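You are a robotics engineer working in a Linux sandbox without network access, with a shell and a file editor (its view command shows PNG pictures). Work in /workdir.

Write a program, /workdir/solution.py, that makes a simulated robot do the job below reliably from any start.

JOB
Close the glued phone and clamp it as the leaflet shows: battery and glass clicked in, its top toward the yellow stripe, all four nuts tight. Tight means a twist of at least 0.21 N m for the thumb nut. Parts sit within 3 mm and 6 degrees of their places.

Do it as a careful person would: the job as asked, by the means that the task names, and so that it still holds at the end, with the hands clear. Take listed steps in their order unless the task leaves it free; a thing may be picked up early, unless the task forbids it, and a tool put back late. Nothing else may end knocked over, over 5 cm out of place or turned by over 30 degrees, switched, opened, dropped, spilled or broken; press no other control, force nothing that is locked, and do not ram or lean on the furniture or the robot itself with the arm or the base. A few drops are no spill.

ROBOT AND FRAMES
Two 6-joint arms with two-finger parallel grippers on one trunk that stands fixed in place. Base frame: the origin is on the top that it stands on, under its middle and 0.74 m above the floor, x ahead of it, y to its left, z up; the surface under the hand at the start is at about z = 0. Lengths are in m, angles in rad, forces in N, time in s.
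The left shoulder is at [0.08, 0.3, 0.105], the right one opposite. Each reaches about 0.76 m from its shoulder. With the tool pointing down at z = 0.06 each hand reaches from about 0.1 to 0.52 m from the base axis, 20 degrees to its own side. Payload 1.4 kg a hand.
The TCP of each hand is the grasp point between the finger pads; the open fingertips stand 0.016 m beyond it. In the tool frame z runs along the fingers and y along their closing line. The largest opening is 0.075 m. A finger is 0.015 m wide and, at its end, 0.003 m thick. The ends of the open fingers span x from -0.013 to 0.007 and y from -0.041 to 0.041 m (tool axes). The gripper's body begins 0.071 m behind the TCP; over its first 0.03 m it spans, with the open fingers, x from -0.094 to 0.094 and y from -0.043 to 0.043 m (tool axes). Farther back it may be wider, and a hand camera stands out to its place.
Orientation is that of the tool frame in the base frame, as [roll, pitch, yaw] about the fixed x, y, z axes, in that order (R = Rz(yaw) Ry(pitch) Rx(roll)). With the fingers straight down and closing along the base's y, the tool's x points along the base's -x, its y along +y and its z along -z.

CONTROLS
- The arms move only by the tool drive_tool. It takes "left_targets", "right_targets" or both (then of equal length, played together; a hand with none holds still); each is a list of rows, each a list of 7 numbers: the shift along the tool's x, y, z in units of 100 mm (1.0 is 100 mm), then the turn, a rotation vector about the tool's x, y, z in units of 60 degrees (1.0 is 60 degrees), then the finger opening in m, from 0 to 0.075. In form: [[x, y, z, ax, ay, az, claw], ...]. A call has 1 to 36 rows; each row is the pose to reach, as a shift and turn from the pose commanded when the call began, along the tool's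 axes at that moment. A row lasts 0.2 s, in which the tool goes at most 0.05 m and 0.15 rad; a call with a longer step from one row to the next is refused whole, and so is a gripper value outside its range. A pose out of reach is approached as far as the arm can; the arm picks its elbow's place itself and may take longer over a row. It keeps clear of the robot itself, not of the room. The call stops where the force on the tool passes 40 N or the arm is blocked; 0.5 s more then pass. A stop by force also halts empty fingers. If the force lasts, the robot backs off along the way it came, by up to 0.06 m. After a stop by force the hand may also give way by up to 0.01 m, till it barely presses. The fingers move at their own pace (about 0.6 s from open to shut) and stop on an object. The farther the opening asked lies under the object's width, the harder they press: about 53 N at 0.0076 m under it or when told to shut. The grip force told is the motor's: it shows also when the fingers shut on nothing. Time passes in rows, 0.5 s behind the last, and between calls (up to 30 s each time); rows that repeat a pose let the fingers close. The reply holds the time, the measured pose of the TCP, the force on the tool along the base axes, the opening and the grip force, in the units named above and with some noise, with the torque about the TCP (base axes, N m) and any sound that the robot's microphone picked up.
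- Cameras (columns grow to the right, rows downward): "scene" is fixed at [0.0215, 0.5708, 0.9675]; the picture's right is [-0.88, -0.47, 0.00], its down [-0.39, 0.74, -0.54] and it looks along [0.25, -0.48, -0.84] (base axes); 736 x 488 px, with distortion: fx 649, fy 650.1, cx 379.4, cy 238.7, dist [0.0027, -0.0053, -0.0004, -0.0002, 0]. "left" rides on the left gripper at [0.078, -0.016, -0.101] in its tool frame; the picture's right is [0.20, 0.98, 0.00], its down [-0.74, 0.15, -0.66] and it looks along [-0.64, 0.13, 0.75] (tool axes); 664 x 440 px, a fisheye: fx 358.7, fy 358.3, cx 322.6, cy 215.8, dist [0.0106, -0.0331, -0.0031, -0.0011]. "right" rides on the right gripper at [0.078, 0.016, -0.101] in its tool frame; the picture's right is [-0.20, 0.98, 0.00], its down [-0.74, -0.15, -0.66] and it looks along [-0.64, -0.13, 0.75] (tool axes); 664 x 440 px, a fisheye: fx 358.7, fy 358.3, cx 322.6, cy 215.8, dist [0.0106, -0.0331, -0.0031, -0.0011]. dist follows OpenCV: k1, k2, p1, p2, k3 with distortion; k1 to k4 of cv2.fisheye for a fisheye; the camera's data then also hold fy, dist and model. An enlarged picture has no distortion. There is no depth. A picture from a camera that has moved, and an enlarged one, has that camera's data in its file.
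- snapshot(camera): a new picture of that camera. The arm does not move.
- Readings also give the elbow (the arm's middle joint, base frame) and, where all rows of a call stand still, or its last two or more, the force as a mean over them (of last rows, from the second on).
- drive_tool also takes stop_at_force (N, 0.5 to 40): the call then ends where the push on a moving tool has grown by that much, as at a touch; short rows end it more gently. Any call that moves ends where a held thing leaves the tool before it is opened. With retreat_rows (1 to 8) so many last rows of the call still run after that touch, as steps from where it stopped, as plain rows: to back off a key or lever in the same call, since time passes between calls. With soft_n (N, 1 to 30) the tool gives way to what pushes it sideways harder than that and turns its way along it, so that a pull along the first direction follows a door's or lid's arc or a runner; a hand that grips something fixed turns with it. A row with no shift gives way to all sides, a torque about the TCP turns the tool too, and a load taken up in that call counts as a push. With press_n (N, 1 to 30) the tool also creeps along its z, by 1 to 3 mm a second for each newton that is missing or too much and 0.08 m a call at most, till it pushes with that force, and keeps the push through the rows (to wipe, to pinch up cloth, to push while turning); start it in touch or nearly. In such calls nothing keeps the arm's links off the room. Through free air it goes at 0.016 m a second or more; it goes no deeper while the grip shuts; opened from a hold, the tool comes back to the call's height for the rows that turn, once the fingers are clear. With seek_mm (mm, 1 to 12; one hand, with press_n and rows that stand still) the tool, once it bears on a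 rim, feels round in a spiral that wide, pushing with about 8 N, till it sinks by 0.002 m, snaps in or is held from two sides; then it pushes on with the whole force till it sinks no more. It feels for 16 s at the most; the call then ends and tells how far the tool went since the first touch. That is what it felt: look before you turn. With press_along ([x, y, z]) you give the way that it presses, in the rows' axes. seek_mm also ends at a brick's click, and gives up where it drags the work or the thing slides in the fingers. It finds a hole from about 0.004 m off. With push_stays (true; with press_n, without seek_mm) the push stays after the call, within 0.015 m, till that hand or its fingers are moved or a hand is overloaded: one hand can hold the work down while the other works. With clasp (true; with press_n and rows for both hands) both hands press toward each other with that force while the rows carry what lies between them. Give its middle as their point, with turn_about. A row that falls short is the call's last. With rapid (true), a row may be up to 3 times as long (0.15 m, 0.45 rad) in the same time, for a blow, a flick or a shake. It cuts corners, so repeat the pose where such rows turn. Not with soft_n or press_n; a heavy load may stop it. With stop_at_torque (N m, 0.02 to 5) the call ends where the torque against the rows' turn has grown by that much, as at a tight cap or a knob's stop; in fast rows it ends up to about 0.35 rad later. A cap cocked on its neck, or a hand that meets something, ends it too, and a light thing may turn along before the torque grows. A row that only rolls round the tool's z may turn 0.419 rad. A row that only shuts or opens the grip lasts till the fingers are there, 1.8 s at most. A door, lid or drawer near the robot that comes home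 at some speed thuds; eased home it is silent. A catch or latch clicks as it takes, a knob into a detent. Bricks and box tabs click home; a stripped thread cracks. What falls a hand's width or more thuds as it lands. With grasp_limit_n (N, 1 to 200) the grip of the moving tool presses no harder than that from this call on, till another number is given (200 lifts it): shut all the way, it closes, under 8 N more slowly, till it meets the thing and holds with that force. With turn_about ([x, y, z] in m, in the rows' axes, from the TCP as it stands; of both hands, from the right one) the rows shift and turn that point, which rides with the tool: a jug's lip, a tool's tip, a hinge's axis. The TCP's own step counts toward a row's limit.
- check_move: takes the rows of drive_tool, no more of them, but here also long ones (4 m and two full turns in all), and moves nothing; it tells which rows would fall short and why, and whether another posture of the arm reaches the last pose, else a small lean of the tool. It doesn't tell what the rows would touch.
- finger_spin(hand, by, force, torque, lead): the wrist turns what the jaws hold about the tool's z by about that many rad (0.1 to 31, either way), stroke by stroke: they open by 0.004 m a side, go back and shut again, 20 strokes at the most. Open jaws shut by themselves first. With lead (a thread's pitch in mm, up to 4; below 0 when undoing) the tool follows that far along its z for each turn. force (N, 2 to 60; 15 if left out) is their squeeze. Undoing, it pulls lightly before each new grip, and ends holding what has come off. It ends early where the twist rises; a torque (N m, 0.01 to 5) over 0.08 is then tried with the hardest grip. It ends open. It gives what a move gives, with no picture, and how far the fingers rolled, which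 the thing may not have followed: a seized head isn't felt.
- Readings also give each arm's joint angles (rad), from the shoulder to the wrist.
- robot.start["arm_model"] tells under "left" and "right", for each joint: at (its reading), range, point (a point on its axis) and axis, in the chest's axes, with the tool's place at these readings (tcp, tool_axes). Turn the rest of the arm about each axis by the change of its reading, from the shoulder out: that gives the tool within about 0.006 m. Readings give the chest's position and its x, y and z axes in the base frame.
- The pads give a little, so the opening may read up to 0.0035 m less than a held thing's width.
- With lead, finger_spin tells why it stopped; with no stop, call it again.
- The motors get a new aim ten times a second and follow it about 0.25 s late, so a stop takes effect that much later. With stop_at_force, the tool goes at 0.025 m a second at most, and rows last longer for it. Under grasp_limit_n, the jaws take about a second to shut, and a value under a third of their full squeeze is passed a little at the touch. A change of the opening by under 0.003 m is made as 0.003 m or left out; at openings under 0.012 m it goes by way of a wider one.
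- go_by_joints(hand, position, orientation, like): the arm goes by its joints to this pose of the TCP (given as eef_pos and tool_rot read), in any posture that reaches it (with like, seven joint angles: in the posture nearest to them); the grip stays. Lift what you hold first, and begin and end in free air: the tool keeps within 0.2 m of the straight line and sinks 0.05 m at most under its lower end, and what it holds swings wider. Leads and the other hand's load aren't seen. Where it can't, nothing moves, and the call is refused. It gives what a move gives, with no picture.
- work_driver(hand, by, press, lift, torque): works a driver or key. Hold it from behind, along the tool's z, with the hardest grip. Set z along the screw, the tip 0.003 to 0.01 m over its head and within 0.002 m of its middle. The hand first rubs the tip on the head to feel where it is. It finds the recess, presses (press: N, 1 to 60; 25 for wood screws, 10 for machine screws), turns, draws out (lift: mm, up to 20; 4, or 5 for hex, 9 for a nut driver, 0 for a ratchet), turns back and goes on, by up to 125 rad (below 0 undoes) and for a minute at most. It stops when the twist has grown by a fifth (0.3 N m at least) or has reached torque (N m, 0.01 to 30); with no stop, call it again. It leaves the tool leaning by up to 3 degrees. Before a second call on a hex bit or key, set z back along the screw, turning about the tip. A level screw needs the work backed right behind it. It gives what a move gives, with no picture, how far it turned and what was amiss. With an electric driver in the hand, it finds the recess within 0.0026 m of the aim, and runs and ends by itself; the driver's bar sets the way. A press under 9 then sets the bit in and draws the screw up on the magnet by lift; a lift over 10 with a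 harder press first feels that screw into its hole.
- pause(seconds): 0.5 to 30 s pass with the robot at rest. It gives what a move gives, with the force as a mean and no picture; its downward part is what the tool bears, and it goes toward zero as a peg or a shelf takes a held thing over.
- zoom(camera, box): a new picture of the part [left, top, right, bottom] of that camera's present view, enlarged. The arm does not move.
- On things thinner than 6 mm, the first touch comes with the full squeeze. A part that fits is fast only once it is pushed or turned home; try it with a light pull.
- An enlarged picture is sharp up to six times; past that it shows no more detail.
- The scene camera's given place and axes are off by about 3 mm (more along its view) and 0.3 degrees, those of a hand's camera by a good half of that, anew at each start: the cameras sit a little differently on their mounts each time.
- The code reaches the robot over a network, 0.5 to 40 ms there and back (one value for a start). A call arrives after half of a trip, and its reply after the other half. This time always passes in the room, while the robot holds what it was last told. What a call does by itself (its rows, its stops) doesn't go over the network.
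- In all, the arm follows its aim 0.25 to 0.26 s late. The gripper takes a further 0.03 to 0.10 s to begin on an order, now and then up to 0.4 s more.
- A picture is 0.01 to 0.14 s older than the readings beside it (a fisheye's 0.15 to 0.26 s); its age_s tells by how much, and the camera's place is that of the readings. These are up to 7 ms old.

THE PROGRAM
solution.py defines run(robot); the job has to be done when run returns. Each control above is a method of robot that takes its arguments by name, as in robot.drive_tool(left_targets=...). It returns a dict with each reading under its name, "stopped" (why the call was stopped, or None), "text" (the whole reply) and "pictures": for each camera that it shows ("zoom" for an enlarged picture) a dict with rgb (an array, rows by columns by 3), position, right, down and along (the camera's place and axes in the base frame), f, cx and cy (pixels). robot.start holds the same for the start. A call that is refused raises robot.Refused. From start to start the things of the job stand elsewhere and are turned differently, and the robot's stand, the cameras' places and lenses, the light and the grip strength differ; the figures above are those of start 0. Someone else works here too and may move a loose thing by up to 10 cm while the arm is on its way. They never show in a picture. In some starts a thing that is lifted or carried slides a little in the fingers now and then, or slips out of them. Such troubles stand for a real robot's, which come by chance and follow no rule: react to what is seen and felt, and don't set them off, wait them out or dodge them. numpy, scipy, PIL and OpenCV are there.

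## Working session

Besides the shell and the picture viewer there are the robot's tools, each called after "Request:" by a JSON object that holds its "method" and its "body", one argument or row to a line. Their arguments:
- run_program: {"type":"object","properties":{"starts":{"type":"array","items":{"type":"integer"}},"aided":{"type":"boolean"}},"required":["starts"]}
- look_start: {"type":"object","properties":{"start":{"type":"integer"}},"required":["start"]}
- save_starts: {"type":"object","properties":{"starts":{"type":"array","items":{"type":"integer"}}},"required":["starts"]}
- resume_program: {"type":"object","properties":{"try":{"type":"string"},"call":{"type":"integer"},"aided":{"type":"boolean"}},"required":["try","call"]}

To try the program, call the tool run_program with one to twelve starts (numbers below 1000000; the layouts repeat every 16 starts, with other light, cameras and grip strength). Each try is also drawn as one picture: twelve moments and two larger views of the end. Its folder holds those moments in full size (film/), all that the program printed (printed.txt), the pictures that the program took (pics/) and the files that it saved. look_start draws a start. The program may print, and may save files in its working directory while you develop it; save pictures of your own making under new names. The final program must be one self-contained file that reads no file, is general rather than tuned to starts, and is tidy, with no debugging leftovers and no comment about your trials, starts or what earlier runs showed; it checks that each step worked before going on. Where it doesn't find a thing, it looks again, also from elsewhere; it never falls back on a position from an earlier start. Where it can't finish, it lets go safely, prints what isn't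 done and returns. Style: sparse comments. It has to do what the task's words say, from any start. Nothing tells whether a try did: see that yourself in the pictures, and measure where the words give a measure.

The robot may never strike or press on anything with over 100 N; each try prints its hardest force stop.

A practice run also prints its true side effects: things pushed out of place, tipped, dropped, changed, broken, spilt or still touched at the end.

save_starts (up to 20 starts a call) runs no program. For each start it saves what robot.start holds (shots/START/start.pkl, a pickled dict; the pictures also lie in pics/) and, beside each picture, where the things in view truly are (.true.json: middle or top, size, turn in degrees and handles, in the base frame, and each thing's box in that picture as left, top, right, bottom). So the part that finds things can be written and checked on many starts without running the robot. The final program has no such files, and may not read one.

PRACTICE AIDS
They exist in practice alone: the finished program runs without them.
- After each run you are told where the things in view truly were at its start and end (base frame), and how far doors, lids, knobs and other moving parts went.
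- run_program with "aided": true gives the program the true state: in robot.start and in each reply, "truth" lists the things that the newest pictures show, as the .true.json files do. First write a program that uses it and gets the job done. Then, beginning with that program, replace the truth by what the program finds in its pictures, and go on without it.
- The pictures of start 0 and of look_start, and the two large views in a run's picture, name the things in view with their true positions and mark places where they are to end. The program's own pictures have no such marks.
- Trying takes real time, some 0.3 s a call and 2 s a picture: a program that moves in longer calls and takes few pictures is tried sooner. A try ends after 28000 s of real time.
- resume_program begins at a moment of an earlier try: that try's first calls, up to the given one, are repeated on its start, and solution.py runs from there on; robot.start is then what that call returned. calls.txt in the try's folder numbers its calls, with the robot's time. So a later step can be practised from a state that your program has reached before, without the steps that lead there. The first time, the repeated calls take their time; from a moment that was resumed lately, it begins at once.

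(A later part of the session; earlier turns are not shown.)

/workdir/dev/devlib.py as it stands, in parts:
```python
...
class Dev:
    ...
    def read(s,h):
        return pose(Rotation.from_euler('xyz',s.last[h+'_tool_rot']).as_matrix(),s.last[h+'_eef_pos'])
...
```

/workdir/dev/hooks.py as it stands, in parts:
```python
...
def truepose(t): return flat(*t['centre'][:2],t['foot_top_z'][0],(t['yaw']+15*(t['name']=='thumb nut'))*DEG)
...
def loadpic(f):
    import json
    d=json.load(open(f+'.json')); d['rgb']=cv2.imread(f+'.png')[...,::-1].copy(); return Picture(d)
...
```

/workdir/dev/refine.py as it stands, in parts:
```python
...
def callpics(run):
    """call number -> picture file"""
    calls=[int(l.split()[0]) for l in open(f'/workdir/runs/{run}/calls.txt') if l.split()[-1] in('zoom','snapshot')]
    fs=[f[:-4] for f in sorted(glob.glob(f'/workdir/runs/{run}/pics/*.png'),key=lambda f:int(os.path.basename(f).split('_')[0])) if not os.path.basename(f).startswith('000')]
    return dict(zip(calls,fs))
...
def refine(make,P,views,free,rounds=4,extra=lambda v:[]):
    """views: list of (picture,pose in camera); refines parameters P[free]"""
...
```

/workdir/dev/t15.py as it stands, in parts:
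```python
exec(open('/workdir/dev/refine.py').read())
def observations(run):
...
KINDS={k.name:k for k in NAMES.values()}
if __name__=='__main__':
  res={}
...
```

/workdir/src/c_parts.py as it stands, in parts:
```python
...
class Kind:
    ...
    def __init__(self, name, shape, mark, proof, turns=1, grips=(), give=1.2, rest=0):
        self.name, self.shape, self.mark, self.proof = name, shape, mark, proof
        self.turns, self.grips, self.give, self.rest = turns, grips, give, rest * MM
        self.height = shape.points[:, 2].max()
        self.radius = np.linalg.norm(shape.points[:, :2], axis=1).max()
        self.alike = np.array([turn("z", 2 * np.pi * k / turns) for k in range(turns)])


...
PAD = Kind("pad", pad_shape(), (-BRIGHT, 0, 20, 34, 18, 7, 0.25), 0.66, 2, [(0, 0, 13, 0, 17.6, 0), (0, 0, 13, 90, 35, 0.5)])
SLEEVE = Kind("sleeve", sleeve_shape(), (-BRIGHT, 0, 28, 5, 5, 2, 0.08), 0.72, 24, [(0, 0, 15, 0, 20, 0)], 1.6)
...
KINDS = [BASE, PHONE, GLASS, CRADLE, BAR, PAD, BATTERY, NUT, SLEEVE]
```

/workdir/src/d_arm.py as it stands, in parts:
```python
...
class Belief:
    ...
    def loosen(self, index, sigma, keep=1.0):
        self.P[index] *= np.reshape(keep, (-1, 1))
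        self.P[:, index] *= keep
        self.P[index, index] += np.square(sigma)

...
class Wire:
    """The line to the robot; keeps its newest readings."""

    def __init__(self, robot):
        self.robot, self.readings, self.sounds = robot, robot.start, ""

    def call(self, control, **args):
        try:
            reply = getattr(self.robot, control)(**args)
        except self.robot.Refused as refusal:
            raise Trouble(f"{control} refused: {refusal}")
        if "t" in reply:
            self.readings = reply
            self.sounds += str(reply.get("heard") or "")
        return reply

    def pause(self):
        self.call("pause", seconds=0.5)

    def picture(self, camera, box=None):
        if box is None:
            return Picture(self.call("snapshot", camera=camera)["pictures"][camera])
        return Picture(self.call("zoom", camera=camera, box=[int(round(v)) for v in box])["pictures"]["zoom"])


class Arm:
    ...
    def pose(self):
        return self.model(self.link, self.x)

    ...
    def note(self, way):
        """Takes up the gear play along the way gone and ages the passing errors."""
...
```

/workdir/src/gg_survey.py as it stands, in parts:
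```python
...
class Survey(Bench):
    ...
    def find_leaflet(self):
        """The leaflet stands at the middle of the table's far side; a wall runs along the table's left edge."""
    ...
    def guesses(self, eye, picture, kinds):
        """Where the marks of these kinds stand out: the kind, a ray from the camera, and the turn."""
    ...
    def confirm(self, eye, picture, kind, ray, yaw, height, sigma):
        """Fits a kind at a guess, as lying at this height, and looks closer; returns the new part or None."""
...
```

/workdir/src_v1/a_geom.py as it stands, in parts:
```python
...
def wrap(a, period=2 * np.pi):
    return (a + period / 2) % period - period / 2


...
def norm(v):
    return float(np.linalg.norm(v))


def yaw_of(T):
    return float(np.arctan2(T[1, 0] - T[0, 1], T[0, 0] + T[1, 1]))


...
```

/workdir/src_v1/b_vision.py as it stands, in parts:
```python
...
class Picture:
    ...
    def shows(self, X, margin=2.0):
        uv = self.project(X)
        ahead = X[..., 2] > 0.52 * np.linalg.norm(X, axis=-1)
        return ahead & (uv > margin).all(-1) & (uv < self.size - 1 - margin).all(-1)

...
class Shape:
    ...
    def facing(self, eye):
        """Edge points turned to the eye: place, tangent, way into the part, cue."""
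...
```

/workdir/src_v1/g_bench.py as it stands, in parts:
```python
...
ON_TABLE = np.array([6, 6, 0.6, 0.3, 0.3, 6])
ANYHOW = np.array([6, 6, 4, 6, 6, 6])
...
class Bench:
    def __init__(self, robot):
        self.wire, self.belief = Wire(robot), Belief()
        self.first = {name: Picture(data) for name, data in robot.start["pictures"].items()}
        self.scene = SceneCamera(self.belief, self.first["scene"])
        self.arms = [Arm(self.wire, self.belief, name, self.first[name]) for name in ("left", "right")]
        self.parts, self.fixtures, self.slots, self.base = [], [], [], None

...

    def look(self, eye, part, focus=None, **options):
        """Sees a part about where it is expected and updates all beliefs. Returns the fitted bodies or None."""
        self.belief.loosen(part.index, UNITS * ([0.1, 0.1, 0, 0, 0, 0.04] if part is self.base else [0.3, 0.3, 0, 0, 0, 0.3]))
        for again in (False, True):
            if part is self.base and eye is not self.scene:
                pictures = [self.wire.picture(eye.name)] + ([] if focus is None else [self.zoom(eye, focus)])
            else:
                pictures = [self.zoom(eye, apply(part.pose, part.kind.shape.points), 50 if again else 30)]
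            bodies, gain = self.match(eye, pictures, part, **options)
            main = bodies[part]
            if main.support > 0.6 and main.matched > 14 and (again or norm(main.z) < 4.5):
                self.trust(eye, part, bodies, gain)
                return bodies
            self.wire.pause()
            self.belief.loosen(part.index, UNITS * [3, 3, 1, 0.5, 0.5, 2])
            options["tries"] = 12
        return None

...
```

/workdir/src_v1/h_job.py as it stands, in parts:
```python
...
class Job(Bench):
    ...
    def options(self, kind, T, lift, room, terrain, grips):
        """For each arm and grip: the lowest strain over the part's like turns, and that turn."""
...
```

Request:
{"method": "run_program", "body": {
  "starts": [17,18,19,20,21,22,23,25,26,27,30,31],
  "aided": true
}}

```text
start 17: the program ran to its end; ended at 103 s after 65 calls; force stops 0; side effects: none; picture: runs/017_start17/film.png
truly, at the start (base frame, m): clamp base middle [0.39, -0.139, 0.03], turned 9.0 degrees; end cradle middle [0.183, 0.253, 0.011], turned -154.0 degrees; end cradle middle [0.175, -0.378, 0.011], turned -64.0 degrees; stop sleeve middle [0.315, 0.357, 0.014], turned -106.0 degrees; stop sleeve middle [0.21, -0.219, 0.014], turned 19.0 degrees; stop sleeve middle [0.223, -0.49, 0.014], turned 20.0 degrees; clamp bar middle [0.429, 0.275, 0.005], turned -119.0 degrees; clamp bar middle [0.293, -0.438, 0.005], turned 22.0 degrees; glued phone middle [0.308, 0.063, 0.016], turned -79.0 degrees; pressure pad middle [0.495, -0.511, 0.013], turned -146.0 degrees; thumb nut middle [0.181, 0.057, 0.008], turned -110.0 degrees; thumb nut middle [0.274, -0.292, 0.008], turned -163.0 degrees; slim battery pack middle [0.403, -0.354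, 0.014], turned -90.0 degrees; front glass middle [0.402, 0.082, 0.014], turned -79.0 degrees; pad board middle [0.458, -0.354, 0.006], turned -90.0 degrees; glass board middle [0.355, 0.073, 0.006], turned -79.0 degrees
truly, at the end (base frame, m): clamp base middle [0.39, -0.139, 0.03], turned 9.0 degrees; end cradle middle [0.183, 0.253, 0.011], turned -154.0 degrees; end cradle middle [0.175, -0.378, 0.011], turned -64.0 degrees; stop sleeve middle [0.126, -0.134, 0.014], turned 135.0 degrees; stop sleeve middle [0.315, 0.357, 0.014], turned -106.0 degrees; stop sleeve middle [0.21, -0.219, 0.014], turned 19.0 degrees; stop sleeve middle [0.223, -0.49, 0.014], turned 20.0 degrees; clamp bar middle [0.429, 0.275, 0.005], turned -119.0 degrees; clamp bar middle [0.293, -0.438, 0.005], turned 22.0 degrees; glued phone middle [0.308, 0.063, 0.016], turned -79.0 degrees; pressure pad middle [0.495, -0.511, 0.013], turned -146.0 degrees; thumb nut middle [0.195, -0.139, 0.008], turned 101.0 degrees; thumb nut middle [0.181, 0.057, 0.008], turned -110.0 degrees; thumb nut middle [0.274, -0.292, 0.008], turned -163.0 degrees; thumb nut middle [0.146, -0.208, 0.008], turned 109.0 degrees; slim battery pack middle [0.403, -0.354, 0.014], turned -90.0 degrees

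start 18: the program ran to its end; ended at 121 s after 71 calls; force stops 0; side effects: none; picture: runs/017_start18/film.png
truly, at the start (base frame, m): clamp base middle [0.438, -0.102, 0.03], turned 163.0 degrees; end cradle middle [0.234, 0.033, 0.011], turned -168.0 degrees; end cradle middle [0.154, -0.151, 0.011], turned -80.0 degrees; stop sleeve middle [0.374, 0.026, 0.014], turned 99.0 degrees; stop sleeve middle [0.61, 0.271, 0.014], turned -105.0 degrees; stop sleeve middle [0.127, -0.396, 0.014], turned -4.0 degrees; stop sleeve middle [0.162, -0.056, 0.014], turned 27.0 degrees; clamp bar middle [0.48, 0.381, 0.005], turned 37.0 degrees; clamp bar middle [0.32, -0.416, 0.005], turned -90.0 degrees; glued phone middle [0.39, 0.155, 0.016], turned -89.0 degrees; pressure pad middle [0.435, -0.486, 0.013], turned 34.0 degrees; thumb nut middle [0.279, -0.192, 0.008], turned -52.0 degrees; thumb nut middle [0.264, 0.212, 0.008], turned 122.0 degrees; thumb nut middle [0.174, -0.309, 0.008], turned -55.0 degrees; thumb nut middle [0.172, -0.507, 0.008], turned 18.0 degrees; slim battery pack middle [0.378, -0.303, 0.014], turned -89.0 degrees
truly, at the end (base frame, m): clamp base middle [0.438, -0.102, 0.03], turned 163.0 degrees; end cradle middle [0.234, 0.033, 0.011], turned -168.0 degrees; end cradle middle [0.154, -0.151, 0.011], turned -80.0 degrees; stop sleeve middle [0.374, 0.026, 0.014], turned 99.0 degrees; stop sleeve middle [0.61, 0.271, 0.014], turned -105.0 degrees; stop sleeve middle [0.127, -0.396, 0.014], turned -4.0 degrees; stop sleeve middle [0.162, -0.056, 0.014], turned 27.0 degrees; clamp bar middle [0.48, 0.381, 0.005], turned 37.0 degrees; clamp bar middle [0.32, -0.416, 0.005], turned -90.0 degrees; glued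 phone middle [0.39, 0.155, 0.016], turned -89.0 degrees; pressure pad middle [0.435, -0.486, 0.013], turned 34.0 degrees; thumb nut middle [0.279, -0.192, 0.008], turned -52.0 degrees; thumb nut middle [0.264, 0.212, 0.008], turned 122.0 degrees; thumb nut middle [0.174, -0.309, 0.008], turned -55.0 degrees; thumb nut middle [0.172, -0.507, 0.008], turned 18.0 degrees; slim battery pack middle [0.378, -0.303, 0.014], turned -89.0 degrees

start 19: the program ran to its end; ended at 118 s after 71 calls; force stops 0; side effects: none; picture: runs/017_start19/film.png
truly, at the start (base frame, m): clamp base middle [0.409, 0.011, 0.03], turned 7.0 degrees; end cradle middle [0.203, 0.437, 0.011], turned -5.0 degrees; end cradle middle [0.253, 0.177, 0.011], turned 122.0 degrees; stop sleeve middle [0.365, 0.43, 0.014], turned 147.0 degrees; stop sleeve middle [0.456, 0.427, 0.014], turned -115.0 degrees; stop sleeve middle [0.292, -0.407, 0.014], turned 81.0 degrees; stop sleeve middle [0.226, -0.308, 0.014], turned 48.0 degrees; clamp bar middle [0.297, 0.558, 0.005], turned 155.0 degrees; clamp bar middle [0.167, -0.179, 0.005], turned -41.0 degrees; glued phone middle [0.384, 0.262, 0.016], turned -92.0 degrees; pressure pad middle [0.429, -0.412, 0.013], turned -113.0 degrees; thumb nut middle [0.264, -0.081, 0.008], turned -87.0 degrees; thumb nut middle [0.433, 0.127, 0.008], turned 129.0 degrees; thumb nut middle [0.201, 0.099, 0.008], turned 176.0 degrees; thumb nut middle [0.279, -0.331, 0.008], turned 35.0 degrees; slim battery pack middle [0.4, -0.234, 0.014], turned -81.0 degrees
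truly, at the end (base frame, m): clamp base middle [0.409, 0.011, 0.03], turned 7.0 degrees; end cradle middle [0.203, 0.437, 0.011], turned -5.0 degrees; end cradle middle [0.253, 0.177, 0.011], turned 122.0 degrees; stop sleeve middle [0.365, 0.43, 0.014], turned 147.0 degrees; stop sleeve middle [0.456, 0.427, 0.014], turned -115.0 degrees; stop sleeve middle [0.292, -0.407, 0.014], turned 81.0 degrees; stop sleeve middle [0.226, -0.308, 0.014], turned 48.0 degrees; clamp bar middle [0.297, 0.558, 0.005], turned 155.0 degrees; clamp bar middle [0.167, -0.179, 0.005], turned -41.0 degrees; glued phone middle [0.384, 0.262, 0.016], turned -92.0 degrees; pressure pad middle [0.429, -0.412, 0.013], turned -113.0 degrees; thumb nut middle [0.264, -0.081, 0.008], turned -87.0 degrees; thumb nut middle [0.433, 0.127, 0.008], turned 129.0 degrees; thumb nut middle [0.201, 0.099, 0.008], turned 176.0 degrees; thumb nut middle [0.279, -0.331, 0.008], turned 35.0 degrees; slim battery pack middle [0.4, -0.234, 0.014], turned -81.0 degrees

start 20: the program ran to its end; ended at 116 s after 71 calls; force stops 0; side effects: none; picture: runs/017_start20/film.png
truly, at the start (base frame, m): clamp base middle [0.406, -0.15, 0.03], turned -94.0 degrees; end cradle middle [0.203, -0.044, 0.011], turned 24.0 degrees; end cradle middle [0.232, -0.455, 0.011], turned 168.0 degrees; stop sleeve middle [0.219, -0.227, 0.014], turned 126.0 degrees; stop sleeve middle [0.24, 0.038, 0.014], turned -170.0 degrees; stop sleeve middle [0.227, -0.352, 0.014], turned -114.0 degrees; stop sleeve middle [0.551, -0.519, 0.014], turned 136.0 degrees; clamp bar middle [0.364, 0.292, 0.005], turned 54.0 degrees; clamp bar middle [0.094, -0.487, 0.005], turned -152.0 degrees; glued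 phone middle [0.412, 0.065, 0.016], turned -92.0 degrees; pressure pad middle [0.345, -0.495, 0.016], turned -69.0 degrees; thumb nut middle [0.264, -0.174, 0.008], turned 160.0 degrees; thumb nut middle [0.316, 0.008, 0.008], turned 1.0 degrees; thumb nut middle [0.429, -0.632, 0.008], turned -148.0 degrees; thumb nut middle [0.292, -0.252, 0.008], turned -99.0 degrees; slim battery pack middle [0.368, -0.373, 0.014], turned -88.0 degrees
truly, at the end (base frame, m): clamp base middle [0.406, -0.15, 0.03], turned -94.0 degrees; end cradle middle [0.203, -0.044, 0.011], turned 24.0 degrees; end cradle middle [0.232, -0.455, 0.011], turned 168.0 degrees; stop sleeve middle [0.219, -0.227, 0.014], turned 126.0 degrees; stop sleeve middle [0.24, 0.038, 0.014], turned -170.0 degrees; stop sleeve middle [0.227, -0.352, 0.014], turned -114.0 degrees; stop sleeve middle [0.551, -0.519, 0.014], turned 136.0 degrees; clamp bar middle [0.364, 0.292, 0.005], turned 54.0 degrees; clamp bar middle [0.094, -0.487, 0.005], turned -152.0 degrees; glued phone middle [0.412, 0.065, 0.016], turned -92.0 degrees; pressure pad middle [0.345, -0.495, 0.016], turned -69.0 degrees; thumb nut middle [0.264, -0.174, 0.008], turned 160.0 degrees; thumb nut middle [0.316, 0.008, 0.008], turned 1.0 degrees; thumb nut middle [0.429, -0.632, 0.008], turned -148.0 degrees; thumb nut middle [0.292, -0.252, 0.008], turned -99.0 degrees; slim battery pack middle [0.368, -0.373, 0.014], turned -88.0 degrees

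start 21: the program ran to its end; ended at 107 s after 65 calls; force stops 0; side effects: none; picture: runs/017_start21/film.png
truly, at the start (base frame, m): clamp base middle [0.326, -0.245, 0.03], turned -94.0 degrees; end cradle middle [0.123, 0.056, 0.011], turned -177.0 degrees; end cradle middle [0.165, -0.532, 0.011], turned 106.0 degrees; stop sleeve middle [0.301, 0.152, 0.014], turned -137.0 degrees; stop sleeve middle [0.223, 0.103, 0.014], turned -65.0 degrees; stop sleeve middle [0.21, -0.201, 0.014], turned 106.0 degrees; stop sleeve middle [0.261, -0.641, 0.014], turned -180.0 degrees; clamp bar middle [0.104, -0.128, 0.005], turned -141.0 degrees; clamp bar middle [0.513, -0.624, 0.005], turned 73.0 degrees; glued phone middle [0.302, 0.0, 0.016], turned -92.0 degrees; pressure pad middle [0.423, -0.546, 0.023], turned -76.0 degrees; thumb nut middle [0.454, -0.217, 0.008], turned -175.0 degrees; thumb nut middle [0.311, 0.229, 0.008], turned 79.0 degrees; thumb nut middle [0.2, -0.324, 0.008], turned 42.0 degrees; thumb nut middle [0.35, -0.717, 0.008], turned -9.0 degrees; slim battery pack middle [0.342, -0.481, 0.014], turned -82.0 degrees
truly, at the end (base frame, m): clamp base middle [0.326, -0.245, 0.03], turned -94.0 degrees; end cradle middle [0.123, 0.056, 0.011], turned -177.0 degrees; end cradle middle [0.165, -0.532, 0.011], turned 106.0 degrees; stop sleeve middle [0.301, 0.152, 0.014], turned -137.0 degrees; stop sleeve middle [0.223, 0.103, 0.014], turned -65.0 degrees; stop sleeve middle [0.21, -0.201, 0.014], turned 106.0 degrees; stop sleeve middle [0.261, -0.641, 0.014], turned -180.0 degrees; clamp bar middle [0.104, -0.128, 0.005], turned -141.0 degrees; clamp bar middle [0.513, -0.624, 0.005], turned 73.0 degrees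; glued phone middle [0.302, 0.0, 0.016], turned -92.0 degrees; pressure pad middle [0.423, -0.546, 0.023], turned -76.0 degrees; thumb nut middle [0.454, -0.217, 0.008], turned -175.0 degrees; thumb nut middle [0.311, 0.229, 0.008], turned 79.0 degrees; thumb nut middle [0.2, -0.324, 0.008], turned 42.0 degrees; thumb nut middle [0.35, -0.717, 0.008], turned -9.0 degrees; slim battery pack middle [0.342, -0.481, 0.014], turned -82.0 degrees

start 22: the program ran to its end; ended at 98 s after 71 calls; force stops 0; side effects: none; picture: runs/017_start22/film.png
truly, at the start (base frame, m): clamp base middle [0.376, 0.052, 0.03], turned -166.0 degrees; end cradle middle [0.14, -0.018, 0.011], turned -85.0 degrees; end cradle middle [0.26, -0.117, 0.011], turned -11.0 degrees; stop sleeve middle [0.159, 0.056, 0.014], turned -67.0 degrees; stop sleeve middle [0.295, 0.217, 0.014], turned 81.0 degrees; stop sleeve middle [0.181, -0.192, 0.014], turned 25.0 degrees; stop sleeve middle [0.487, -0.363, 0.014], turned 108.0 degrees; clamp bar middle [0.288, 0.458, 0.005], turned -131.0 degrees; clamp bar middle [0.356, -0.318, 0.005], turned -93.0 degrees; glued phone middle [0.413, 0.265, 0.016], turned -90.0 degrees; pressure pad middle [0.339, -0.319, 0.023], turned -135.0 degrees; thumb nut middle [0.439, 0.447, 0.008], turned 47.0 degrees; thumb nut middle [0.196, 0.226, 0.008], turned -89.0 degrees; thumb nut middle [0.532, -0.018, 0.008], turned -86.0 degrees; thumb nut middle [0.256, -0.246, 0.008], turned -135.0 degrees; slim battery pack middle [0.403, -0.17, 0.014], turned -93.0 degrees
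truly, at the end (base frame, m): clamp base middle [0.376, 0.052, 0.03], turned -166.0 degrees; end cradle middle [0.14, -0.018, 0.011], turned -85.0 degrees; end cradle middle [0.26, -0.117, 0.011], turned -11.0 degrees; stop sleeve middle [0.159, 0.056, 0.014], turned -67.0 degrees; stop sleeve middle [0.295, 0.217, 0.014], turned 81.0 degrees; stop sleeve middle [0.181, -0.192, 0.014], turned 25.0 degrees; stop sleeve middle [0.487, -0.363, 0.014], turned 108.0 degrees; clamp bar middle [0.288, 0.458, 0.005], turned -131.0 degrees; clamp bar middle [0.356, -0.318, 0.005], turned -93.0 degrees; glued phone middle [0.413, 0.265, 0.016], turned -90.0 degrees; pressure pad middle [0.339, -0.319, 0.023], turned -135.0 degrees; thumb nut middle [0.439, 0.447, 0.008], turned 47.0 degrees; thumb nut middle [0.196, 0.226, 0.008], turned -89.0 degrees; thumb nut middle [0.532, -0.018, 0.008], turned -86.0 degrees; thumb nut middle [0.256, -0.246, 0.008], turned -135.0 degrees; slim battery pack middle [0.403, -0.17, 0.014], turned -93.0 degrees

start 23: the program ran to its end; ended at 101 s after 68 calls; force stops 0; side effects: none; picture: runs/017_start23/film.png
truly, at the start (base frame, m): clamp base middle [0.429, -0.043, 0.03], turned 19.0 degrees; end cradle middle [0.194, -0.111, 0.011], turned 108.0 degrees; end cradle middle [0.25, -0.269, 0.011], turned -14.0 degrees; stop sleeve middle [0.258, -0.006, 0.014], turned -180.0 degrees; stop sleeve middle [0.149, 0.233, 0.014], turned 139.0 degrees; stop sleeve middle [0.178, -0.426, 0.014], turned 50.0 degrees; stop sleeve middle [0.182, -0.198, 0.014], turned 171.0 degrees; clamp bar middle [0.385, 0.402, 0.005], turned -168.0 degrees; clamp bar middle [0.432, -0.55, 0.005], turned -119.0 degrees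; glued phone middle [0.413, 0.165, 0.016], turned -90.0 degrees; pressure pad middle [0.46, -0.241, 0.023], turned -75.0 degrees; thumb nut middle [0.559, 0.319, 0.008], turned -142.0 degrees; thumb nut middle [0.274, 0.234, 0.008], turned -67.0 degrees; thumb nut middle [0.162, -0.289, 0.008], turned 127.0 degrees; thumb nut middle [0.28, -0.387, 0.008], turned -97.0 degrees; slim battery pack middle [0.38, -0.305, 0.014], turned -91.0 degrees
truly, at the end (base frame, m): clamp base middle [0.429, -0.043, 0.03], turned 19.0 degrees; end cradle middle [0.194, -0.111, 0.011], turned 108.0 degrees; end cradle middle [0.25, -0.269, 0.011], turned -14.0 degrees; stop sleeve middle [0.258, -0.006, 0.014], turned -180.0 degrees; stop sleeve middle [0.149, 0.233, 0.014], turned 139.0 degrees; stop sleeve middle [0.178, -0.426, 0.014], turned 50.0 degrees; stop sleeve middle [0.182, -0.198, 0.014], turned 171.0 degrees; clamp bar middle [0.385, 0.402, 0.005], turned -168.0 degrees; clamp bar middle [0.432, -0.55, 0.005], turned -119.0 degrees; glued phone middle [0.413, 0.165, 0.016], turned -90.0 degrees; pressure pad middle [0.46, -0.241, 0.023], turned -75.0 degrees; thumb nut middle [0.559, 0.319, 0.008], turned -142.0 degrees; thumb nut middle [0.274, 0.234, 0.008], turned -67.0 degrees; thumb nut middle [0.162, -0.289, 0.008], turned 127.0 degrees; thumb nut middle [0.28, -0.387, 0.008], turned -97.0 degrees; slim battery pack middle [0.38, -0.305, 0.014], turned -91.0 degrees

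start 25: the program ran to its end; ended at 104 s after 68 calls; force stops 0; side effects: none; picture: runs/017_start25/film.png
truly, at the start (base frame, m): clamp base middle [0.418, -0.183, 0.03], turned 5.0 degrees; end cradle middle [0.151, 0.064, 0.011], turned -72.0 degrees; end cradle middle [0.228, -0.306, 0.011], turned -72.0 degrees; stop sleeve middle [0.281, 0.096, 0.014], turned 56.0 degrees; stop sleeve middle [0.224, 0.241, 0.014], turned -157.0 degrees; stop sleeve middle [0.172, -0.056, 0.014], turned 25.0 degrees; stop sleeve middle [0.25, -0.229, 0.014], turned -143.0 degrees; clamp bar middle [0.443, 0.239, 0.005], turned -130.0 degrees; clamp bar middle [0.379, -0.634, 0.005], turned -91.0 degrees; glued phone middle [0.379, 0.003, 0.016], turned -76.0 degrees; pressure pad middle [0.251, -0.431, 0.013], turned -34.0 degrees; thumb nut middle [0.242, -0.133, 0.008], turned 94.0 degrees; thumb nut middle [0.1, 0.13, 0.008], turned -18.0 degrees; thumb nut middle [0.096, -0.453, 0.008], turned 165.0 degrees; thumb nut middle [0.167, -0.529, 0.008], turned 105.0 degrees; slim battery pack middle [0.385, -0.43, 0.014], turned -98.0 degrees
truly, at the end (base frame, m): clamp base middle [0.418, -0.183, 0.03], turned 5.0 degrees; end cradle middle [0.151, 0.064, 0.011], turned -72.0 degrees; end cradle middle [0.228, -0.306, 0.011], turned -72.0 degrees; stop sleeve middle [0.281, 0.096, 0.014], turned 56.0 degrees; stop sleeve middle [0.224, 0.241, 0.014], turned -157.0 degrees; stop sleeve middle [0.172, -0.056, 0.014], turned 25.0 degrees; stop sleeve middle [0.25, -0.229, 0.014], turned -143.0 degrees; clamp bar middle [0.443, 0.239, 0.005], turned -130.0 degrees; clamp bar middle [0.379, -0.634, 0.005], turned -91.0 degrees; glued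 phone middle [0.379, 0.003, 0.016], turned -76.0 degrees; pressure pad middle [0.251, -0.431, 0.013], turned -34.0 degrees; thumb nut middle [0.242, -0.133, 0.008], turned 94.0 degrees; thumb nut middle [0.1, 0.13, 0.008], turned -18.0 degrees; thumb nut middle [0.096, -0.453, 0.008], turned 165.0 degrees; thumb nut middle [0.167, -0.529, 0.008], turned 105.0 degrees; slim battery pack middle [0.385, -0.43, 0.014], turned -98.0 degrees

start 26: the program ran to its end; ended at 108 s after 68 calls; force stops 0; side effects: none; picture: runs/017_start26/film.png
truly, at the start (base frame, m): clamp base middle [0.358, 0.023, 0.03], turned -86.0 degrees; end cradle middle [0.25, 0.166, 0.011], turned 98.0 degrees; end cradle middle [0.515, 0.003, 0.011], turned 117.0 degrees; stop sleeve middle [0.13, 0.24, 0.014], turned 1.0 degrees; stop sleeve middle [0.464, 0.098, 0.014], turned 176.0 degrees; stop sleeve middle [0.242, 0.081, 0.014], turned -3.0 degrees; stop sleeve middle [0.221, -0.236, 0.014], turned -89.0 degrees; clamp bar middle [0.427, 0.502, 0.005], turned 80.0 degrees; clamp bar middle [0.354, -0.447, 0.005], turned 39.0 degrees; glued phone middle [0.392, 0.267, 0.016], turned -87.0 degrees; pressure pad middle [0.291, -0.395, 0.02], turned -91.0 degrees; thumb nut middle [0.196, 0.317, 0.008], turned -133.0 degrees; thumb nut middle [0.262, 0.29, 0.008], turned -102.0 degrees; thumb nut middle [0.233, 0.023, 0.008], turned -12.0 degrees; thumb nut middle [0.167, -0.03, 0.008], turned -160.0 degrees; slim battery pack middle [0.393, -0.191, 0.014], turned -98.0 degrees
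truly, at the end (base frame, m): clamp base middle [0.358, 0.023, 0.03], turned -86.0 degrees; end cradle middle [0.25, 0.166, 0.011], turned 98.0 degrees; end cradle middle [0.515, 0.003, 0.011], turned 117.0 degrees; stop sleeve middle [0.13, 0.24, 0.014], turned 1.0 degrees; stop sleeve middle [0.464, 0.098, 0.014], turned 176.0 degrees; stop sleeve middle [0.242, 0.081, 0.014], turned -3.0 degrees; stop sleeve middle [0.221, -0.236, 0.014], turned -89.0 degrees; clamp bar middle [0.427, 0.502, 0.005], turned 80.0 degrees; clamp bar middle [0.354, -0.447, 0.005], turned 39.0 degrees; glued phone middle [0.392, 0.267, 0.016], turned -87.0 degrees; pressure pad middle [0.291, -0.395, 0.02], turned -91.0 degrees; thumb nut middle [0.196, 0.317, 0.008], turned -133.0 degrees; thumb nut middle [0.262, 0.29, 0.008], turned -102.0 degrees; slim battery pack middle [0.393, -0.191, 0.014], turned -98.0 degrees; front glass middle [0.488, 0.272, 0.014], turned -87.0 degrees; glass board middle [0.44, 0.27, 0.006], turned -87.0 degrees

start 27: the program ran to its end; ended at 94 s after 65 calls; force stops 0; side effects: none; picture: runs/017_start27/film.png
truly, at the start (base frame, m): clamp base middle [0.388, -0.176, 0.03], turned -56.0 degrees; end cradle middle [0.171, -0.098, 0.011], turned 112.0 degrees; end cradle middle [0.185, -0.541, 0.011], turned -90.0 degrees; stop sleeve middle [0.383, 0.262, 0.014], turned -64.0 degrees; stop sleeve middle [0.284, -0.498, 0.014], turned -101.0 degrees; stop sleeve middle [0.268, -0.343, 0.014], turned -89.0 degrees; clamp bar middle [0.281, 0.246, 0.005], turned 180.0 degrees; clamp bar middle [0.132, -0.413, 0.005], turned 167.0 degrees; glued phone middle [0.398, 0.043, 0.016], turned -88.0 degrees; pressure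 pad middle [0.49, -0.519, 0.02], turned -90.0 degrees; thumb nut middle [0.543, 0.192, 0.008], turned -56.0 degrees; thumb nut middle [0.211, 0.118, 0.008], turned -85.0 degrees; thumb nut middle [0.203, -0.36, 0.008], turned 136.0 degrees; slim battery pack middle [0.377, -0.432, 0.014], turned -84.0 degrees; front glass middle [0.494, 0.046, 0.014], turned -88.0 degrees; pad board middle [0.431, -0.426, 0.006], turned -84.0 degrees
truly, at the end (base frame, m): clamp base middle [0.388, -0.176, 0.03], turned -56.0 degrees; end cradle middle [0.171, -0.098, 0.011], turned 112.0 degrees; end cradle middle [0.185, -0.541, 0.011], turned -90.0 degrees; stop sleeve middle [0.237, -0.034, 0.014], turned 164.0 degrees; stop sleeve middle [0.383, 0.262, 0.014], turned -64.0 degrees; stop sleeve middle [0.284, -0.498, 0.014], turned -101.0 degrees; stop sleeve middle [0.268, -0.343, 0.014], turned -89.0 degrees; clamp bar middle [0.281, 0.246, 0.005], turned 180.0 degrees; clamp bar middle [0.132, -0.413, 0.005], turned 167.0 degrees; glued phone middle [0.398, 0.043, 0.016], turned -88.0 degrees; pressure pad middle [0.49, -0.519, 0.02], turned -90.0 degrees; thumb nut middle [0.543, 0.192, 0.008], turned -56.0 degrees; thumb nut middle [0.211, 0.118, 0.008], turned -85.0 degrees; thumb nut middle [0.188, -0.19, 0.008], turned -63.0 degrees; thumb nut middle [0.203, -0.36, 0.008], turned 136.0 degrees; slim battery pack middle [0.377, -0.432, 0.014], turned -84.0 degrees

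start 30: the program ran to its end; ended at 122 s after 71 calls; force stops 0; side effects: none; picture: runs/017_start30/film.png
truly, at the start (base frame, m): clamp base middle [0.372, 0.115, 0.03], turned 85.0 degrees; end cradle middle [0.236, 0.134, 0.011], turned -64.0 degrees; end cradle middle [0.3, -0.052, 0.011], turned -94.0 degrees; stop sleeve middle [0.479, 0.569, 0.014], turned -5.0 degrees; stop sleeve middle [0.398, 0.535, 0.014], turned 109.0 degrees; stop sleeve middle [0.191, -0.116, 0.014], turned -32.0 degrees; stop sleeve middle [0.245, 0.059, 0.014], turned 156.0 degrees; clamp bar middle [0.239, 0.299, 0.005], turned 0.0 degrees; clamp bar middle [0.485, -0.276, 0.005], turned -116.0 degrees; glued phone middle [0.37, 0.366, 0.016], turned -77.0 degrees; pressure pad middle [0.32, -0.196, 0.016], turned 162.0 degrees; thumb nut middle [0.497, 0.089, 0.008], turned -94.0 degrees; thumb nut middle [0.185, 0.451, 0.008], turned -62.0 degrees; thumb nut middle [0.122, -0.026, 0.008], turned -52.0 degrees; thumb nut middle [0.22, -0.318, 0.008], turned -36.0 degrees; slim battery pack middle [0.406, -0.105, 0.014], turned -90.0 degrees
truly, at the end (base frame, m): clamp base middle [0.372, 0.115, 0.03], turned 85.0 degrees; end cradle middle [0.236, 0.134, 0.011], turned -64.0 degrees; end cradle middle [0.3, -0.052, 0.011], turned -94.0 degrees; stop sleeve middle [0.479, 0.569, 0.014], turned -5.0 degrees; stop sleeve middle [0.398, 0.535, 0.014], turned 109.0 degrees; stop sleeve middle [0.191, -0.116, 0.014], turned -32.0 degrees; stop sleeve middle [0.245, 0.059, 0.014], turned 156.0 degrees; clamp bar middle [0.239, 0.299, 0.005], turned 0.0 degrees; clamp bar middle [0.485, -0.276, 0.005], turned -116.0 degrees; glued phone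 middle [0.37, 0.366, 0.016], turned -77.0 degrees; pressure pad middle [0.32, -0.196, 0.016], turned 162.0 degrees; thumb nut middle [0.497, 0.089, 0.008], turned -94.0 degrees; thumb nut middle [0.185, 0.451, 0.008], turned -62.0 degrees; thumb nut middle [0.122, -0.026, 0.008], turned -52.0 degrees; thumb nut middle [0.22, -0.318, 0.008], turned -36.0 degrees; slim battery pack middle [0.406, -0.105, 0.014], turned -90.0 degrees

start 31: the program ran to its end; ended at 106 s after 68 calls; force stops 0; side effects: none; picture: runs/017_start31/film.png
truly, at the start (base frame, m): clamp base middle [0.403, -0.057, 0.03], turned 126.0 degrees; end cradle middle [0.157, -0.073, 0.011], turned 156.0 degrees; end cradle middle [0.236, -0.338, 0.011], turned 110.0 degrees; stop sleeve middle [0.232, 0.143, 0.014], turned 34.0 degrees; stop sleeve middle [0.271, 0.275, 0.014], turned 48.0 degrees; stop sleeve middle [0.244, -0.021, 0.014], turned -174.0 degrees; stop sleeve middle [0.221, -0.155, 0.014], turned -110.0 degrees; clamp bar middle [0.487, 0.33, 0.005], turned 104.0 degrees; clamp bar middle [0.258, -0.52, 0.005], turned 55.0 degrees; glued phone middle [0.413, 0.165, 0.016], turned -90.0 degrees; pressure pad middle [0.438, -0.458, 0.013], turned -20.0 degrees; thumb nut middle [0.22, 0.305, 0.008], turned -147.0 degrees; thumb nut middle [0.323, -0.403, 0.008], turned 144.0 degrees; thumb nut middle [0.265, -0.223, 0.008], turned 104.0 degrees; slim battery pack middle [0.359, -0.276, 0.014], turned -90.0 degrees; front glass middle [0.509, 0.165, 0.014], turned -90.0 degrees
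truly, at the end (base frame, m): clamp base middle [0.403, -0.057, 0.03], turned 126.0 degrees; end cradle middle [0.157, -0.073, 0.011], turned 156.0 degrees; end cradle middle [0.236, -0.338, 0.011], turned 110.0 degrees; stop sleeve middle [0.271, 0.275, 0.014], turned 48.0 degrees; stop sleeve middle [0.244, -0.021, 0.014], turned -174.0 degrees; stop sleeve middle [0.221, -0.155, 0.014], turned -110.0 degrees; clamp bar middle [0.487, 0.33, 0.005], turned 104.0 degrees; clamp bar middle [0.258, -0.52, 0.005], turned 55.0 degrees; glued phone middle [0.413, 0.165, 0.016], turned -90.0 degrees; pressure pad middle [0.438, -0.458, 0.013], turned -20.0 degrees; thumb nut middle [0.151, 0.272, 0.008], turned -46.0 degrees; thumb nut middle [0.22, 0.305, 0.008], turned -147.0 degrees; thumb nut middle [0.323, -0.403, 0.008], turned 144.0 degrees; thumb nut middle [0.265, -0.223, 0.008], turned 104.0 degrees; slim battery pack middle [0.359, -0.276, 0.014], turned -90.0 degrees; front glass middle [0.509, 0.165, 0.014], turned -90.0 degrees
```

```bash
cd /workdir; grep -h -E "leaflet|fingers|STOP|Error|Trouble" runs/017_*/log.txt | cut -c1-150
```

```text
[1] leaflet [579.93 -89.84   0.  ]
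[4] fingers 0.9735023107872783 [ 0.71 -0.38 -1.96 -0.01  0.02 -0.01]
[7] fingers 0.8799400818194433 [-0.1  -0.01  1.84  0.05  0.05  0.06]
[1] leaflet [579.1  -74.84   0.  ]
[4] fingers 0.7838536089796088 [ 1.5  -0.88  0.05  0.02  0.04  0.01]
[7] fingers 0.8831768535497554 [-0.67  0.38  2.5  -0.    0.    0.03]
[1] leaflet [582.18  30.97   0.  ]
[4] fingers 0.7079276920016153 [ 2.48 -1.43 -1.37  0.03  0.04 -0.02]
[7] fingers 0.8902610872042412 [ 0.63 -0.06 -0.14  0.01  0.02 -0.04]
[1] leaflet [ 575.99 -166.85    0.  ]
[4] fingers 0.9601290048457364 [-0.77  0.31 -2.24 -0.    0.01  0.05]
[7] fingers 0.891731787683577 [0.65 0.54 0.99 0.03 0.07 0.09]
[1] leaflet [ 529.79 -209.23    0.  ]
[4] fingers 0.9116298225719607 [-0.96 -0.7  -0.52 -0.   -0.04 -0.07]
[7] fingers 0.7126972185953352 [-0.21  0.11  1.09 -0.03  0.01  0.04]
[1] leaflet [583.25  30.39   0.  ]
[4] fingers 0.7286403353564859 [ 0.87  0.25 -2.33 -0.04  0.01 -0.05]
[7] fingers 0.9190761849410191 [-0.38 -0.17  2.45  0.03  0.05  0.1 ]
[1] leaflet [575.74 -64.85   0.  ]
[4] fingers 0.8377613848142175 [-0.01 -1.02  0.73  0.02  0.01 -0.01]
[7] fingers 0.8582574592192013 [-0.86 -0.96  3.51  0.06  0.01  0.07]
[1] leaflet [ 578.17 -169.09    0.  ]
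[4] fingers 0.9798313052519521 [ 1.7  -3.3   1.79 -0.02  0.1   0.19]
[7] fingers 0.7486418951908714 [ 1.51 -1.87 -0.05  0.02  0.03  0.01]
[1] leaflet [571.03  34.76   0.  ]
[4] fingers 0.7566551963318963 [ 0.79 -0.92  3.96 -0.02  0.03  0.01]
[7] fingers 0.7723192812024563 [-1.29 -1.38  1.58  0.02 -0.02  0.  ]
[1] leaflet [ 571.4  -145.24    0.  ]
[4] fingers 0.9864231062802388 [ 0.17 -0.04  0.64 -0.02  0.01 -0.  ]
[7] fingers 0.8442449634492248 [ 0.55 -0.28  4.83  0.05  0.04  0.09]
[1] leaflet [580.3  129.49   0.  ]
[4] fingers 0.7413264204721014 [-0.6  -1.02  0.15 -0.   -0.    0.02]
[7] fingers 0.7267251924696019 [-0.49 -2.33 -0.49  0.02  0.03  0.06]
[1] leaflet [581.29 -66.51   0.  ]
[4] fingers 0.8250181959756836 [ 1.64 -0.59  1.9   0.03  0.03 -0.03]
[7] fingers 0.9254398546365292 [ 0.9  -1.72  0.55  0.06  0.05  0.07]
```

```bash
cd /workdir; python3 - <<'E'
s=open('src/c_parts.py').read()
s=s.replace('''        self.alike = np.array(''','''        self.outline = len(shape.facing(np.array([0.1, 0.1, 0.3])))
        self.alike = np.array(''')
open('src/c_parts.py','w').write(s)
s=open('src/g_bench.py').read()
s=s.replace("def look(self, eye, part, focus=None, **options):","def look(self, eye, part, focus=None, patient=True, **options):")
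s=s.replace("for again in (False, True):","for again in (False, True)[:1 + patient]:")
s=s.replace("main.support > 0.6 and main.matched > 14","main.support > part.kind.proof and main.matched > 14")
s=s.replace('''            self.wire.pause()
            self.belief.loosen(part.index, UNITS * [3, 3, 1, 0.5, 0.5, 2])
            options["tries"] = 12
''','''            if patient and not again:
                self.wire.pause()
                self.belief.loosen(part.index, UNITS * [3, 3, 1, 0.5, 0.5, 2])
                options["tries"] = 12
''')
open('src/g_bench.py','w').write(s)
s=open('src/gg_survey.py').read()
s+='''
    def spot(self, eye, kinds, disturbed=False):
        """Adds the new parts of these kinds that a picture shows."""
        picture = self.wire.picture(eye.name)
        camera = eye.camera()
        for kind, ray, yaw in list(self.guesses(eye, picture, kinds)):
            change = eye.camera() @ inv(camera)
            rests = [] if kind is PAD or disturbed else [(kind.rest, ON_TABLE)]
            rests += [(5 * MM, ANYHOW)] if kind is PAD or disturbed else []
            for height, sigma in rests:
                if self.confirm(eye, picture, kind, change[:3, :3] @ ray, yaw + yaw_of(change), height, sigma):
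                    break
'''
open('src/gg_survey.py','w').write(s)
E
cat > dev/t16.py <<'E'
exec(open('/workdir/dev/refine.py').read())
import json
def things(s):
    out=[]
    for f in sorted(glob.glob(f'/workdir/shots/{s%16}/pics/*.true.json')):
        for t in json.load(open(f))['things']:
            if not any(o['name']==t['name'] and norm(np.array(o['centre'])-t['centre'])<0.004 for o in out): out.append(t)
    return out
class R: pass
def replay(s,verbose=False):
    run=f'017_start{s}'; cp=callpics(run); data=pickle.load(open(f'/workdir/runs/{run}/survey.pkl','rb'))
    r=R(); r.start=dict(data[0]['readings']); r.start['pictures']={}
    for n in ('scene','left','right'):
        f=f'/workdir/runs/{run}/pics/000_{n}'; d=json.load(open(f+'.json')); d['rgb']=cv2.imread(f+'.png')[...,::-1].copy(); r.start['pictures'][n]=d
    job=Survey(r); job.wire.picture=lambda n,box=None: job.first[n]; job.find_leaflet(); job.wire.pause=lambda:None
    T=things(s)
    for d in data:
        for t in d['truth']:
            if not any(o['name']==t['name'] and norm(np.array(o['centre'])-t['centre'])<0.004 for o in T): T.append(t)
    T=[t for t in T if t['name'] in NAMES]; t0=time.time(); when={}
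    for i,d in enumerate(data[:-1]):
        arm=job.arms[d['arm']=='right']; job.wire.readings=d['readings']; arm.mount=d['mount']; arm.note([arm.link]*5); arm.link=d['link']
        p=loadpic(cp[d['call']]); job.wire.picture=lambda n,box=None: p
        job.spot(arm,KINDS)
        for q in job.parts: when.setdefault(q,d['call'])
    out=[]
    for q in job.parts:
        c=[t for t in T if NAMES[t['name']] is q.kind]; t=min(c,key=lambda t:norm(np.array(t['centre'][:2])-q.pose[:2,3]),default=None)
        e=norm(np.array(t['centre'][:2])-q.pose[:2,3])/MM if t else 999
        if e>28: out.append(f"FALSE {q.kind.name}@{when[q]} {(q.pose[:3,3]/MM).round()} {e:.0f}")
        else:
            T.remove(t); a=abs(wrap(yaw_of(q.pose)-yaw_of(truepose(t)),2*np.pi/q.kind.turns))/DEG
            out.append(f'{q.kind.name[:2]}{e:.0f}'+(f'(YAW{a:.0f})' if a>6 and q.kind is not SLEEVE else ''))
    print(s,' '.join(out),'MISSED',[(t['name'],t['centre']) for t in T],f'{time.time()-t0:.0f}s')
    return job
if __name__=='__main__':
    for s in sys.argv[1:]: replay(int(s))
E
(python3 dev/t16.py 17 18 19 20 21 22 > runs/tmp/o1 2>&1 &  python3 dev/t16.py 23 25 26 27 30 31 > runs/tmp/o2 2>&1; wait); cat runs/tmp/o1 runs/tmp/o2
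```

```text
17  MISSED [('clamp base', [0.39, -0.139, 0.03]), ('end cradle', [0.183, 0.253, 0.011]), ('end cradle', [0.175, -0.378, 0.011]), ('stop sleeve', [0.126, -0.134, 0.014]), ('stop sleeve', [0.315, 0.357, 0.014]), ('stop sleeve', [0.21, -0.219, 0.014]), ('stop sleeve', [0.223, -0.49, 0.014]), ('clamp bar', [0.429, 0.275, 0.005]), ('clamp bar', [0.293, -0.438, 0.005]), ('glued phone', [0.308, 0.063, 0.016]), ('pressure pad', [0.495, -0.511, 0.013]), ('thumb nut', [0.195, -0.139, 0.008]), ('thumb nut', [0.181, 0.057, 0.008]), ('thumb nut', [0.274, -0.292, 0.008]), ('thumb nut', [0.146, -0.208, 0.008]), ('slim battery pack', [0.403, -0.354, 0.014]), ('front glass', [0.402, 0.082, 0.014])] 38s
18 sl10 MISSED [('clamp base', [0.438, -0.102, 0.03]), ('end cradle', [0.234, 0.033, 0.011]), ('end cradle', [0.154, -0.151, 0.011]), ('stop sleeve', [0.374, 0.026, 0.014]), ('stop sleeve', [0.127, -0.396, 0.014]), ('clamp bar', [0.48, 0.381, 0.005]), ('clamp bar', [0.32, -0.416, 0.005]), ('glued phone', [0.39, 0.155, 0.016]), ('pressure pad', [0.435, -0.486, 0.013]), ('thumb nut', [0.279, -0.192, 0.008]), ('thumb nut', [0.264, 0.212, 0.008]), ('thumb nut', [0.174, -0.309, 0.008]), ('thumb nut', [0.172, -0.507, 0.008]), ('slim battery pack', [0.378, -0.303, 0.014]), ('front glass', [0.486, 0.157, 0.014]), ('stop sleeve', [0.162, -0.056, 0.014])] 44s
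19 sl21 nu5 MISSED [('clamp base', [0.409, 0.011, 0.03]), ('end cradle', [0.203, 0.437, 0.011]), ('end cradle', [0.253, 0.177, 0.011]), ('stop sleeve', [0.365, 0.43, 0.014]), ('stop sleeve', [0.292, -0.407, 0.014]), ('stop sleeve', [0.226, -0.308, 0.014]), ('clamp bar', [0.297, 0.558, 0.005]), ('clamp bar', [0.167, -0.179, 0.005]), ('glued phone', [0.384, 0.262, 0.016]), ('pressure pad', [0.429, -0.412, 0.013]), ('thumb nut', [0.433, 0.127, 0.008]), ('thumb nut', [0.201, 0.099, 0.008]), ('thumb nut', [0.279, -0.331, 0.008]), ('slim battery pack', [0.4, -0.234, 0.014])] 38s
20 sl6 sl6 MISSED [('clamp base', [0.406, -0.15, 0.03]), ('end cradle', [0.203, -0.044, 0.011]), ('end cradle', [0.232, -0.455, 0.011]), ('stop sleeve', [0.24, 0.038, 0.014]), ('clamp bar', [0.364, 0.292, 0.005]), ('clamp bar', [0.094, -0.487, 0.005]), ('glued phone', [0.412, 0.065, 0.016]), ('pressure pad', [0.345, -0.495, 0.016]), ('thumb nut', [0.264, -0.174, 0.008]), ('thumb nut', [0.316, 0.008, 0.008]), ('thumb nut', [0.429, -0.632, 0.008]), ('thumb nut', [0.292, -0.252, 0.008]), ('slim battery pack', [0.368, -0.373, 0.014]), ('front glass', [0.508, 0.061, 0.014]), ('stop sleeve', [0.551, -0.519, 0.014])] 41s
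21 FALSE battery@13 [128.  57.  12.] 579 sl8 nu4(YAW14) sl5 MISSED [('clamp base', [0.326, -0.245, 0.03]), ('end cradle', [0.123, 0.056, 0.011]), ('end cradle', [0.165, -0.532, 0.011]), ('stop sleeve', [0.261, -0.641, 0.014]), ('clamp bar', [0.104, -0.128, 0.005]), ('clamp bar', [0.513, -0.624, 0.005]), ('glued phone', [0.302, 0.0, 0.016]), ('pressure pad', [0.423, -0.546, 0.023]), ('thumb nut', [0.454, -0.217, 0.008]), ('thumb nut', [0.2, -0.324, 0.008]), ('thumb nut', [0.35, -0.717, 0.008]), ('slim battery pack', [0.342, -0.481, 0.014]), ('front glass', [0.398, -0.003, 0.014]), ('stop sleeve', [0.21, -0.201, 0.014])] 38s
22  MISSED [('clamp base', [0.376, 0.052, 0.03]), ('end cradle', [0.14, -0.018, 0.011]), ('end cradle', [0.26, -0.117, 0.011]), ('stop sleeve', [0.159, 0.056, 0.014]), ('stop sleeve', [0.295, 0.217, 0.014]), ('stop sleeve', [0.181, -0.192, 0.014]), ('stop sleeve', [0.487, -0.363, 0.014]), ('clamp bar', [0.288, 0.458, 0.005]), ('clamp bar', [0.356, -0.318, 0.005]), ('glued phone', [0.413, 0.265, 0.016]), ('pressure pad', [0.339, -0.319, 0.023]), ('thumb nut', [0.439, 0.447, 0.008]), ('thumb nut', [0.196, 0.226, 0.008]), ('thumb nut', [0.532, -0.018, 0.008]), ('thumb nut', [0.256, -0.246, 0.008]), ('slim battery pack', [0.403, -0.17, 0.014])] 39s
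23 sl5 sl3 gl4 nu5 ba4 nu3(YAW8) pa12 sl9 MISSED [('end cradle', [0.194, -0.111, 0.011]), ('end cradle', [0.25, -0.269, 0.011]), ('stop sleeve', [0.178, -0.426, 0.014]), ('clamp bar', [0.385, 0.402, 0.005]), ('clamp bar', [0.432, -0.55, 0.005]), ('glued phone', [0.413, 0.165, 0.016]), ('thumb nut', [0.162, -0.289, 0.008]), ('thumb nut', [0.28, -0.387, 0.008]), ('slim battery pack', [0.38, -0.305, 0.014])] 39s
25 ba18 nu7(YAW8) nu4 pa6 sl3 sl11 nu3(YAW9) nu5(YAW7) sl8 MISSED [('clamp base', [0.418, -0.183, 0.03]), ('end cradle', [0.151, 0.064, 0.011]), ('end cradle', [0.228, -0.306, 0.011]), ('stop sleeve', [0.224, 0.241, 0.014]), ('clamp bar', [0.443, 0.239, 0.005]), ('glued phone', [0.379, 0.003, 0.016]), ('slim battery pack', [0.385, -0.43, 0.014]), ('front glass', [0.472, 0.026, 0.014])] 37s
26 sl11 sl4 nu8(YAW14) sl9 ba5 MISSED [('clamp base', [0.358, 0.023, 0.03]), ('end cradle', [0.25, 0.166, 0.011]), ('end cradle', [0.515, 0.003, 0.011]), ('stop sleeve', [0.221, -0.236, 0.014]), ('clamp bar', [0.354, -0.447, 0.005]), ('glued phone', [0.392, 0.267, 0.016]), ('pressure pad', [0.291, -0.395, 0.02]), ('thumb nut', [0.196, 0.317, 0.008]), ('thumb nut', [0.233, 0.023, 0.008]), ('thumb nut', [0.167, -0.03, 0.008]), ('slim battery pack', [0.393, -0.191, 0.014])] 32s
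27 sl10 nu8 sl5 sl11 nu17 sl8 MISSED [('clamp base', [0.388, -0.176, 0.03]), ('end cradle', [0.171, -0.098, 0.011]), ('end cradle', [0.185, -0.541, 0.011]), ('clamp bar', [0.281, 0.246, 0.005]), ('clamp bar', [0.132, -0.413, 0.005]), ('glued phone', [0.398, 0.043, 0.016]), ('pressure pad', [0.49, -0.519, 0.02]), ('thumb nut', [0.211, 0.118, 0.008]), ('slim battery pack', [0.377, -0.432, 0.014]), ('front glass', [0.494, 0.046, 0.014]), ('thumb nut', [0.188, -0.19, 0.008])] 35s
30 FALSE sleeve@22 [237. 164.   0.] 106 nu21(YAW13) MISSED [('clamp base', [0.372, 0.115, 0.03]), ('end cradle', [0.236, 0.134, 0.011]), ('end cradle', [0.3, -0.052, 0.011]), ('stop sleeve', [0.479, 0.569, 0.014]), ('stop sleeve', [0.398, 0.535, 0.014]), ('stop sleeve', [0.191, -0.116, 0.014]), ('stop sleeve', [0.245, 0.059, 0.014]), ('clamp bar', [0.239, 0.299, 0.005]), ('clamp bar', [0.485, -0.276, 0.005]), ('glued phone', [0.37, 0.366, 0.016]), ('pressure pad', [0.32, -0.196, 0.016]), ('thumb nut', [0.497, 0.089, 0.008]), ('thumb nut', [0.122, -0.026, 0.008]), ('thumb nut', [0.22, -0.318, 0.008]), ('slim battery pack', [0.406, -0.105, 0.014]), ('front glass', [0.464, 0.387, 0.014])] 40s
31 nu5(YAW11) sl4 sl12 ba14 MISSED [('clamp base', [0.403, -0.057, 0.03]), ('end cradle', [0.157, -0.073, 0.011]), ('end cradle', [0.236, -0.338, 0.011]), ('stop sleeve', [0.244, -0.021, 0.014]), ('stop sleeve', [0.221, -0.155, 0.014]), ('clamp bar', [0.487, 0.33, 0.005]), ('clamp bar', [0.258, -0.52, 0.005]), ('glued phone', [0.413, 0.165, 0.016]), ('pressure pad', [0.438, -0.458, 0.013]), ('thumb nut', [0.151, 0.272, 0.008]), ('thumb nut', [0.323, -0.403, 0.008]), ('thumb nut', [0.265, -0.223, 0.008])] 43s
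```

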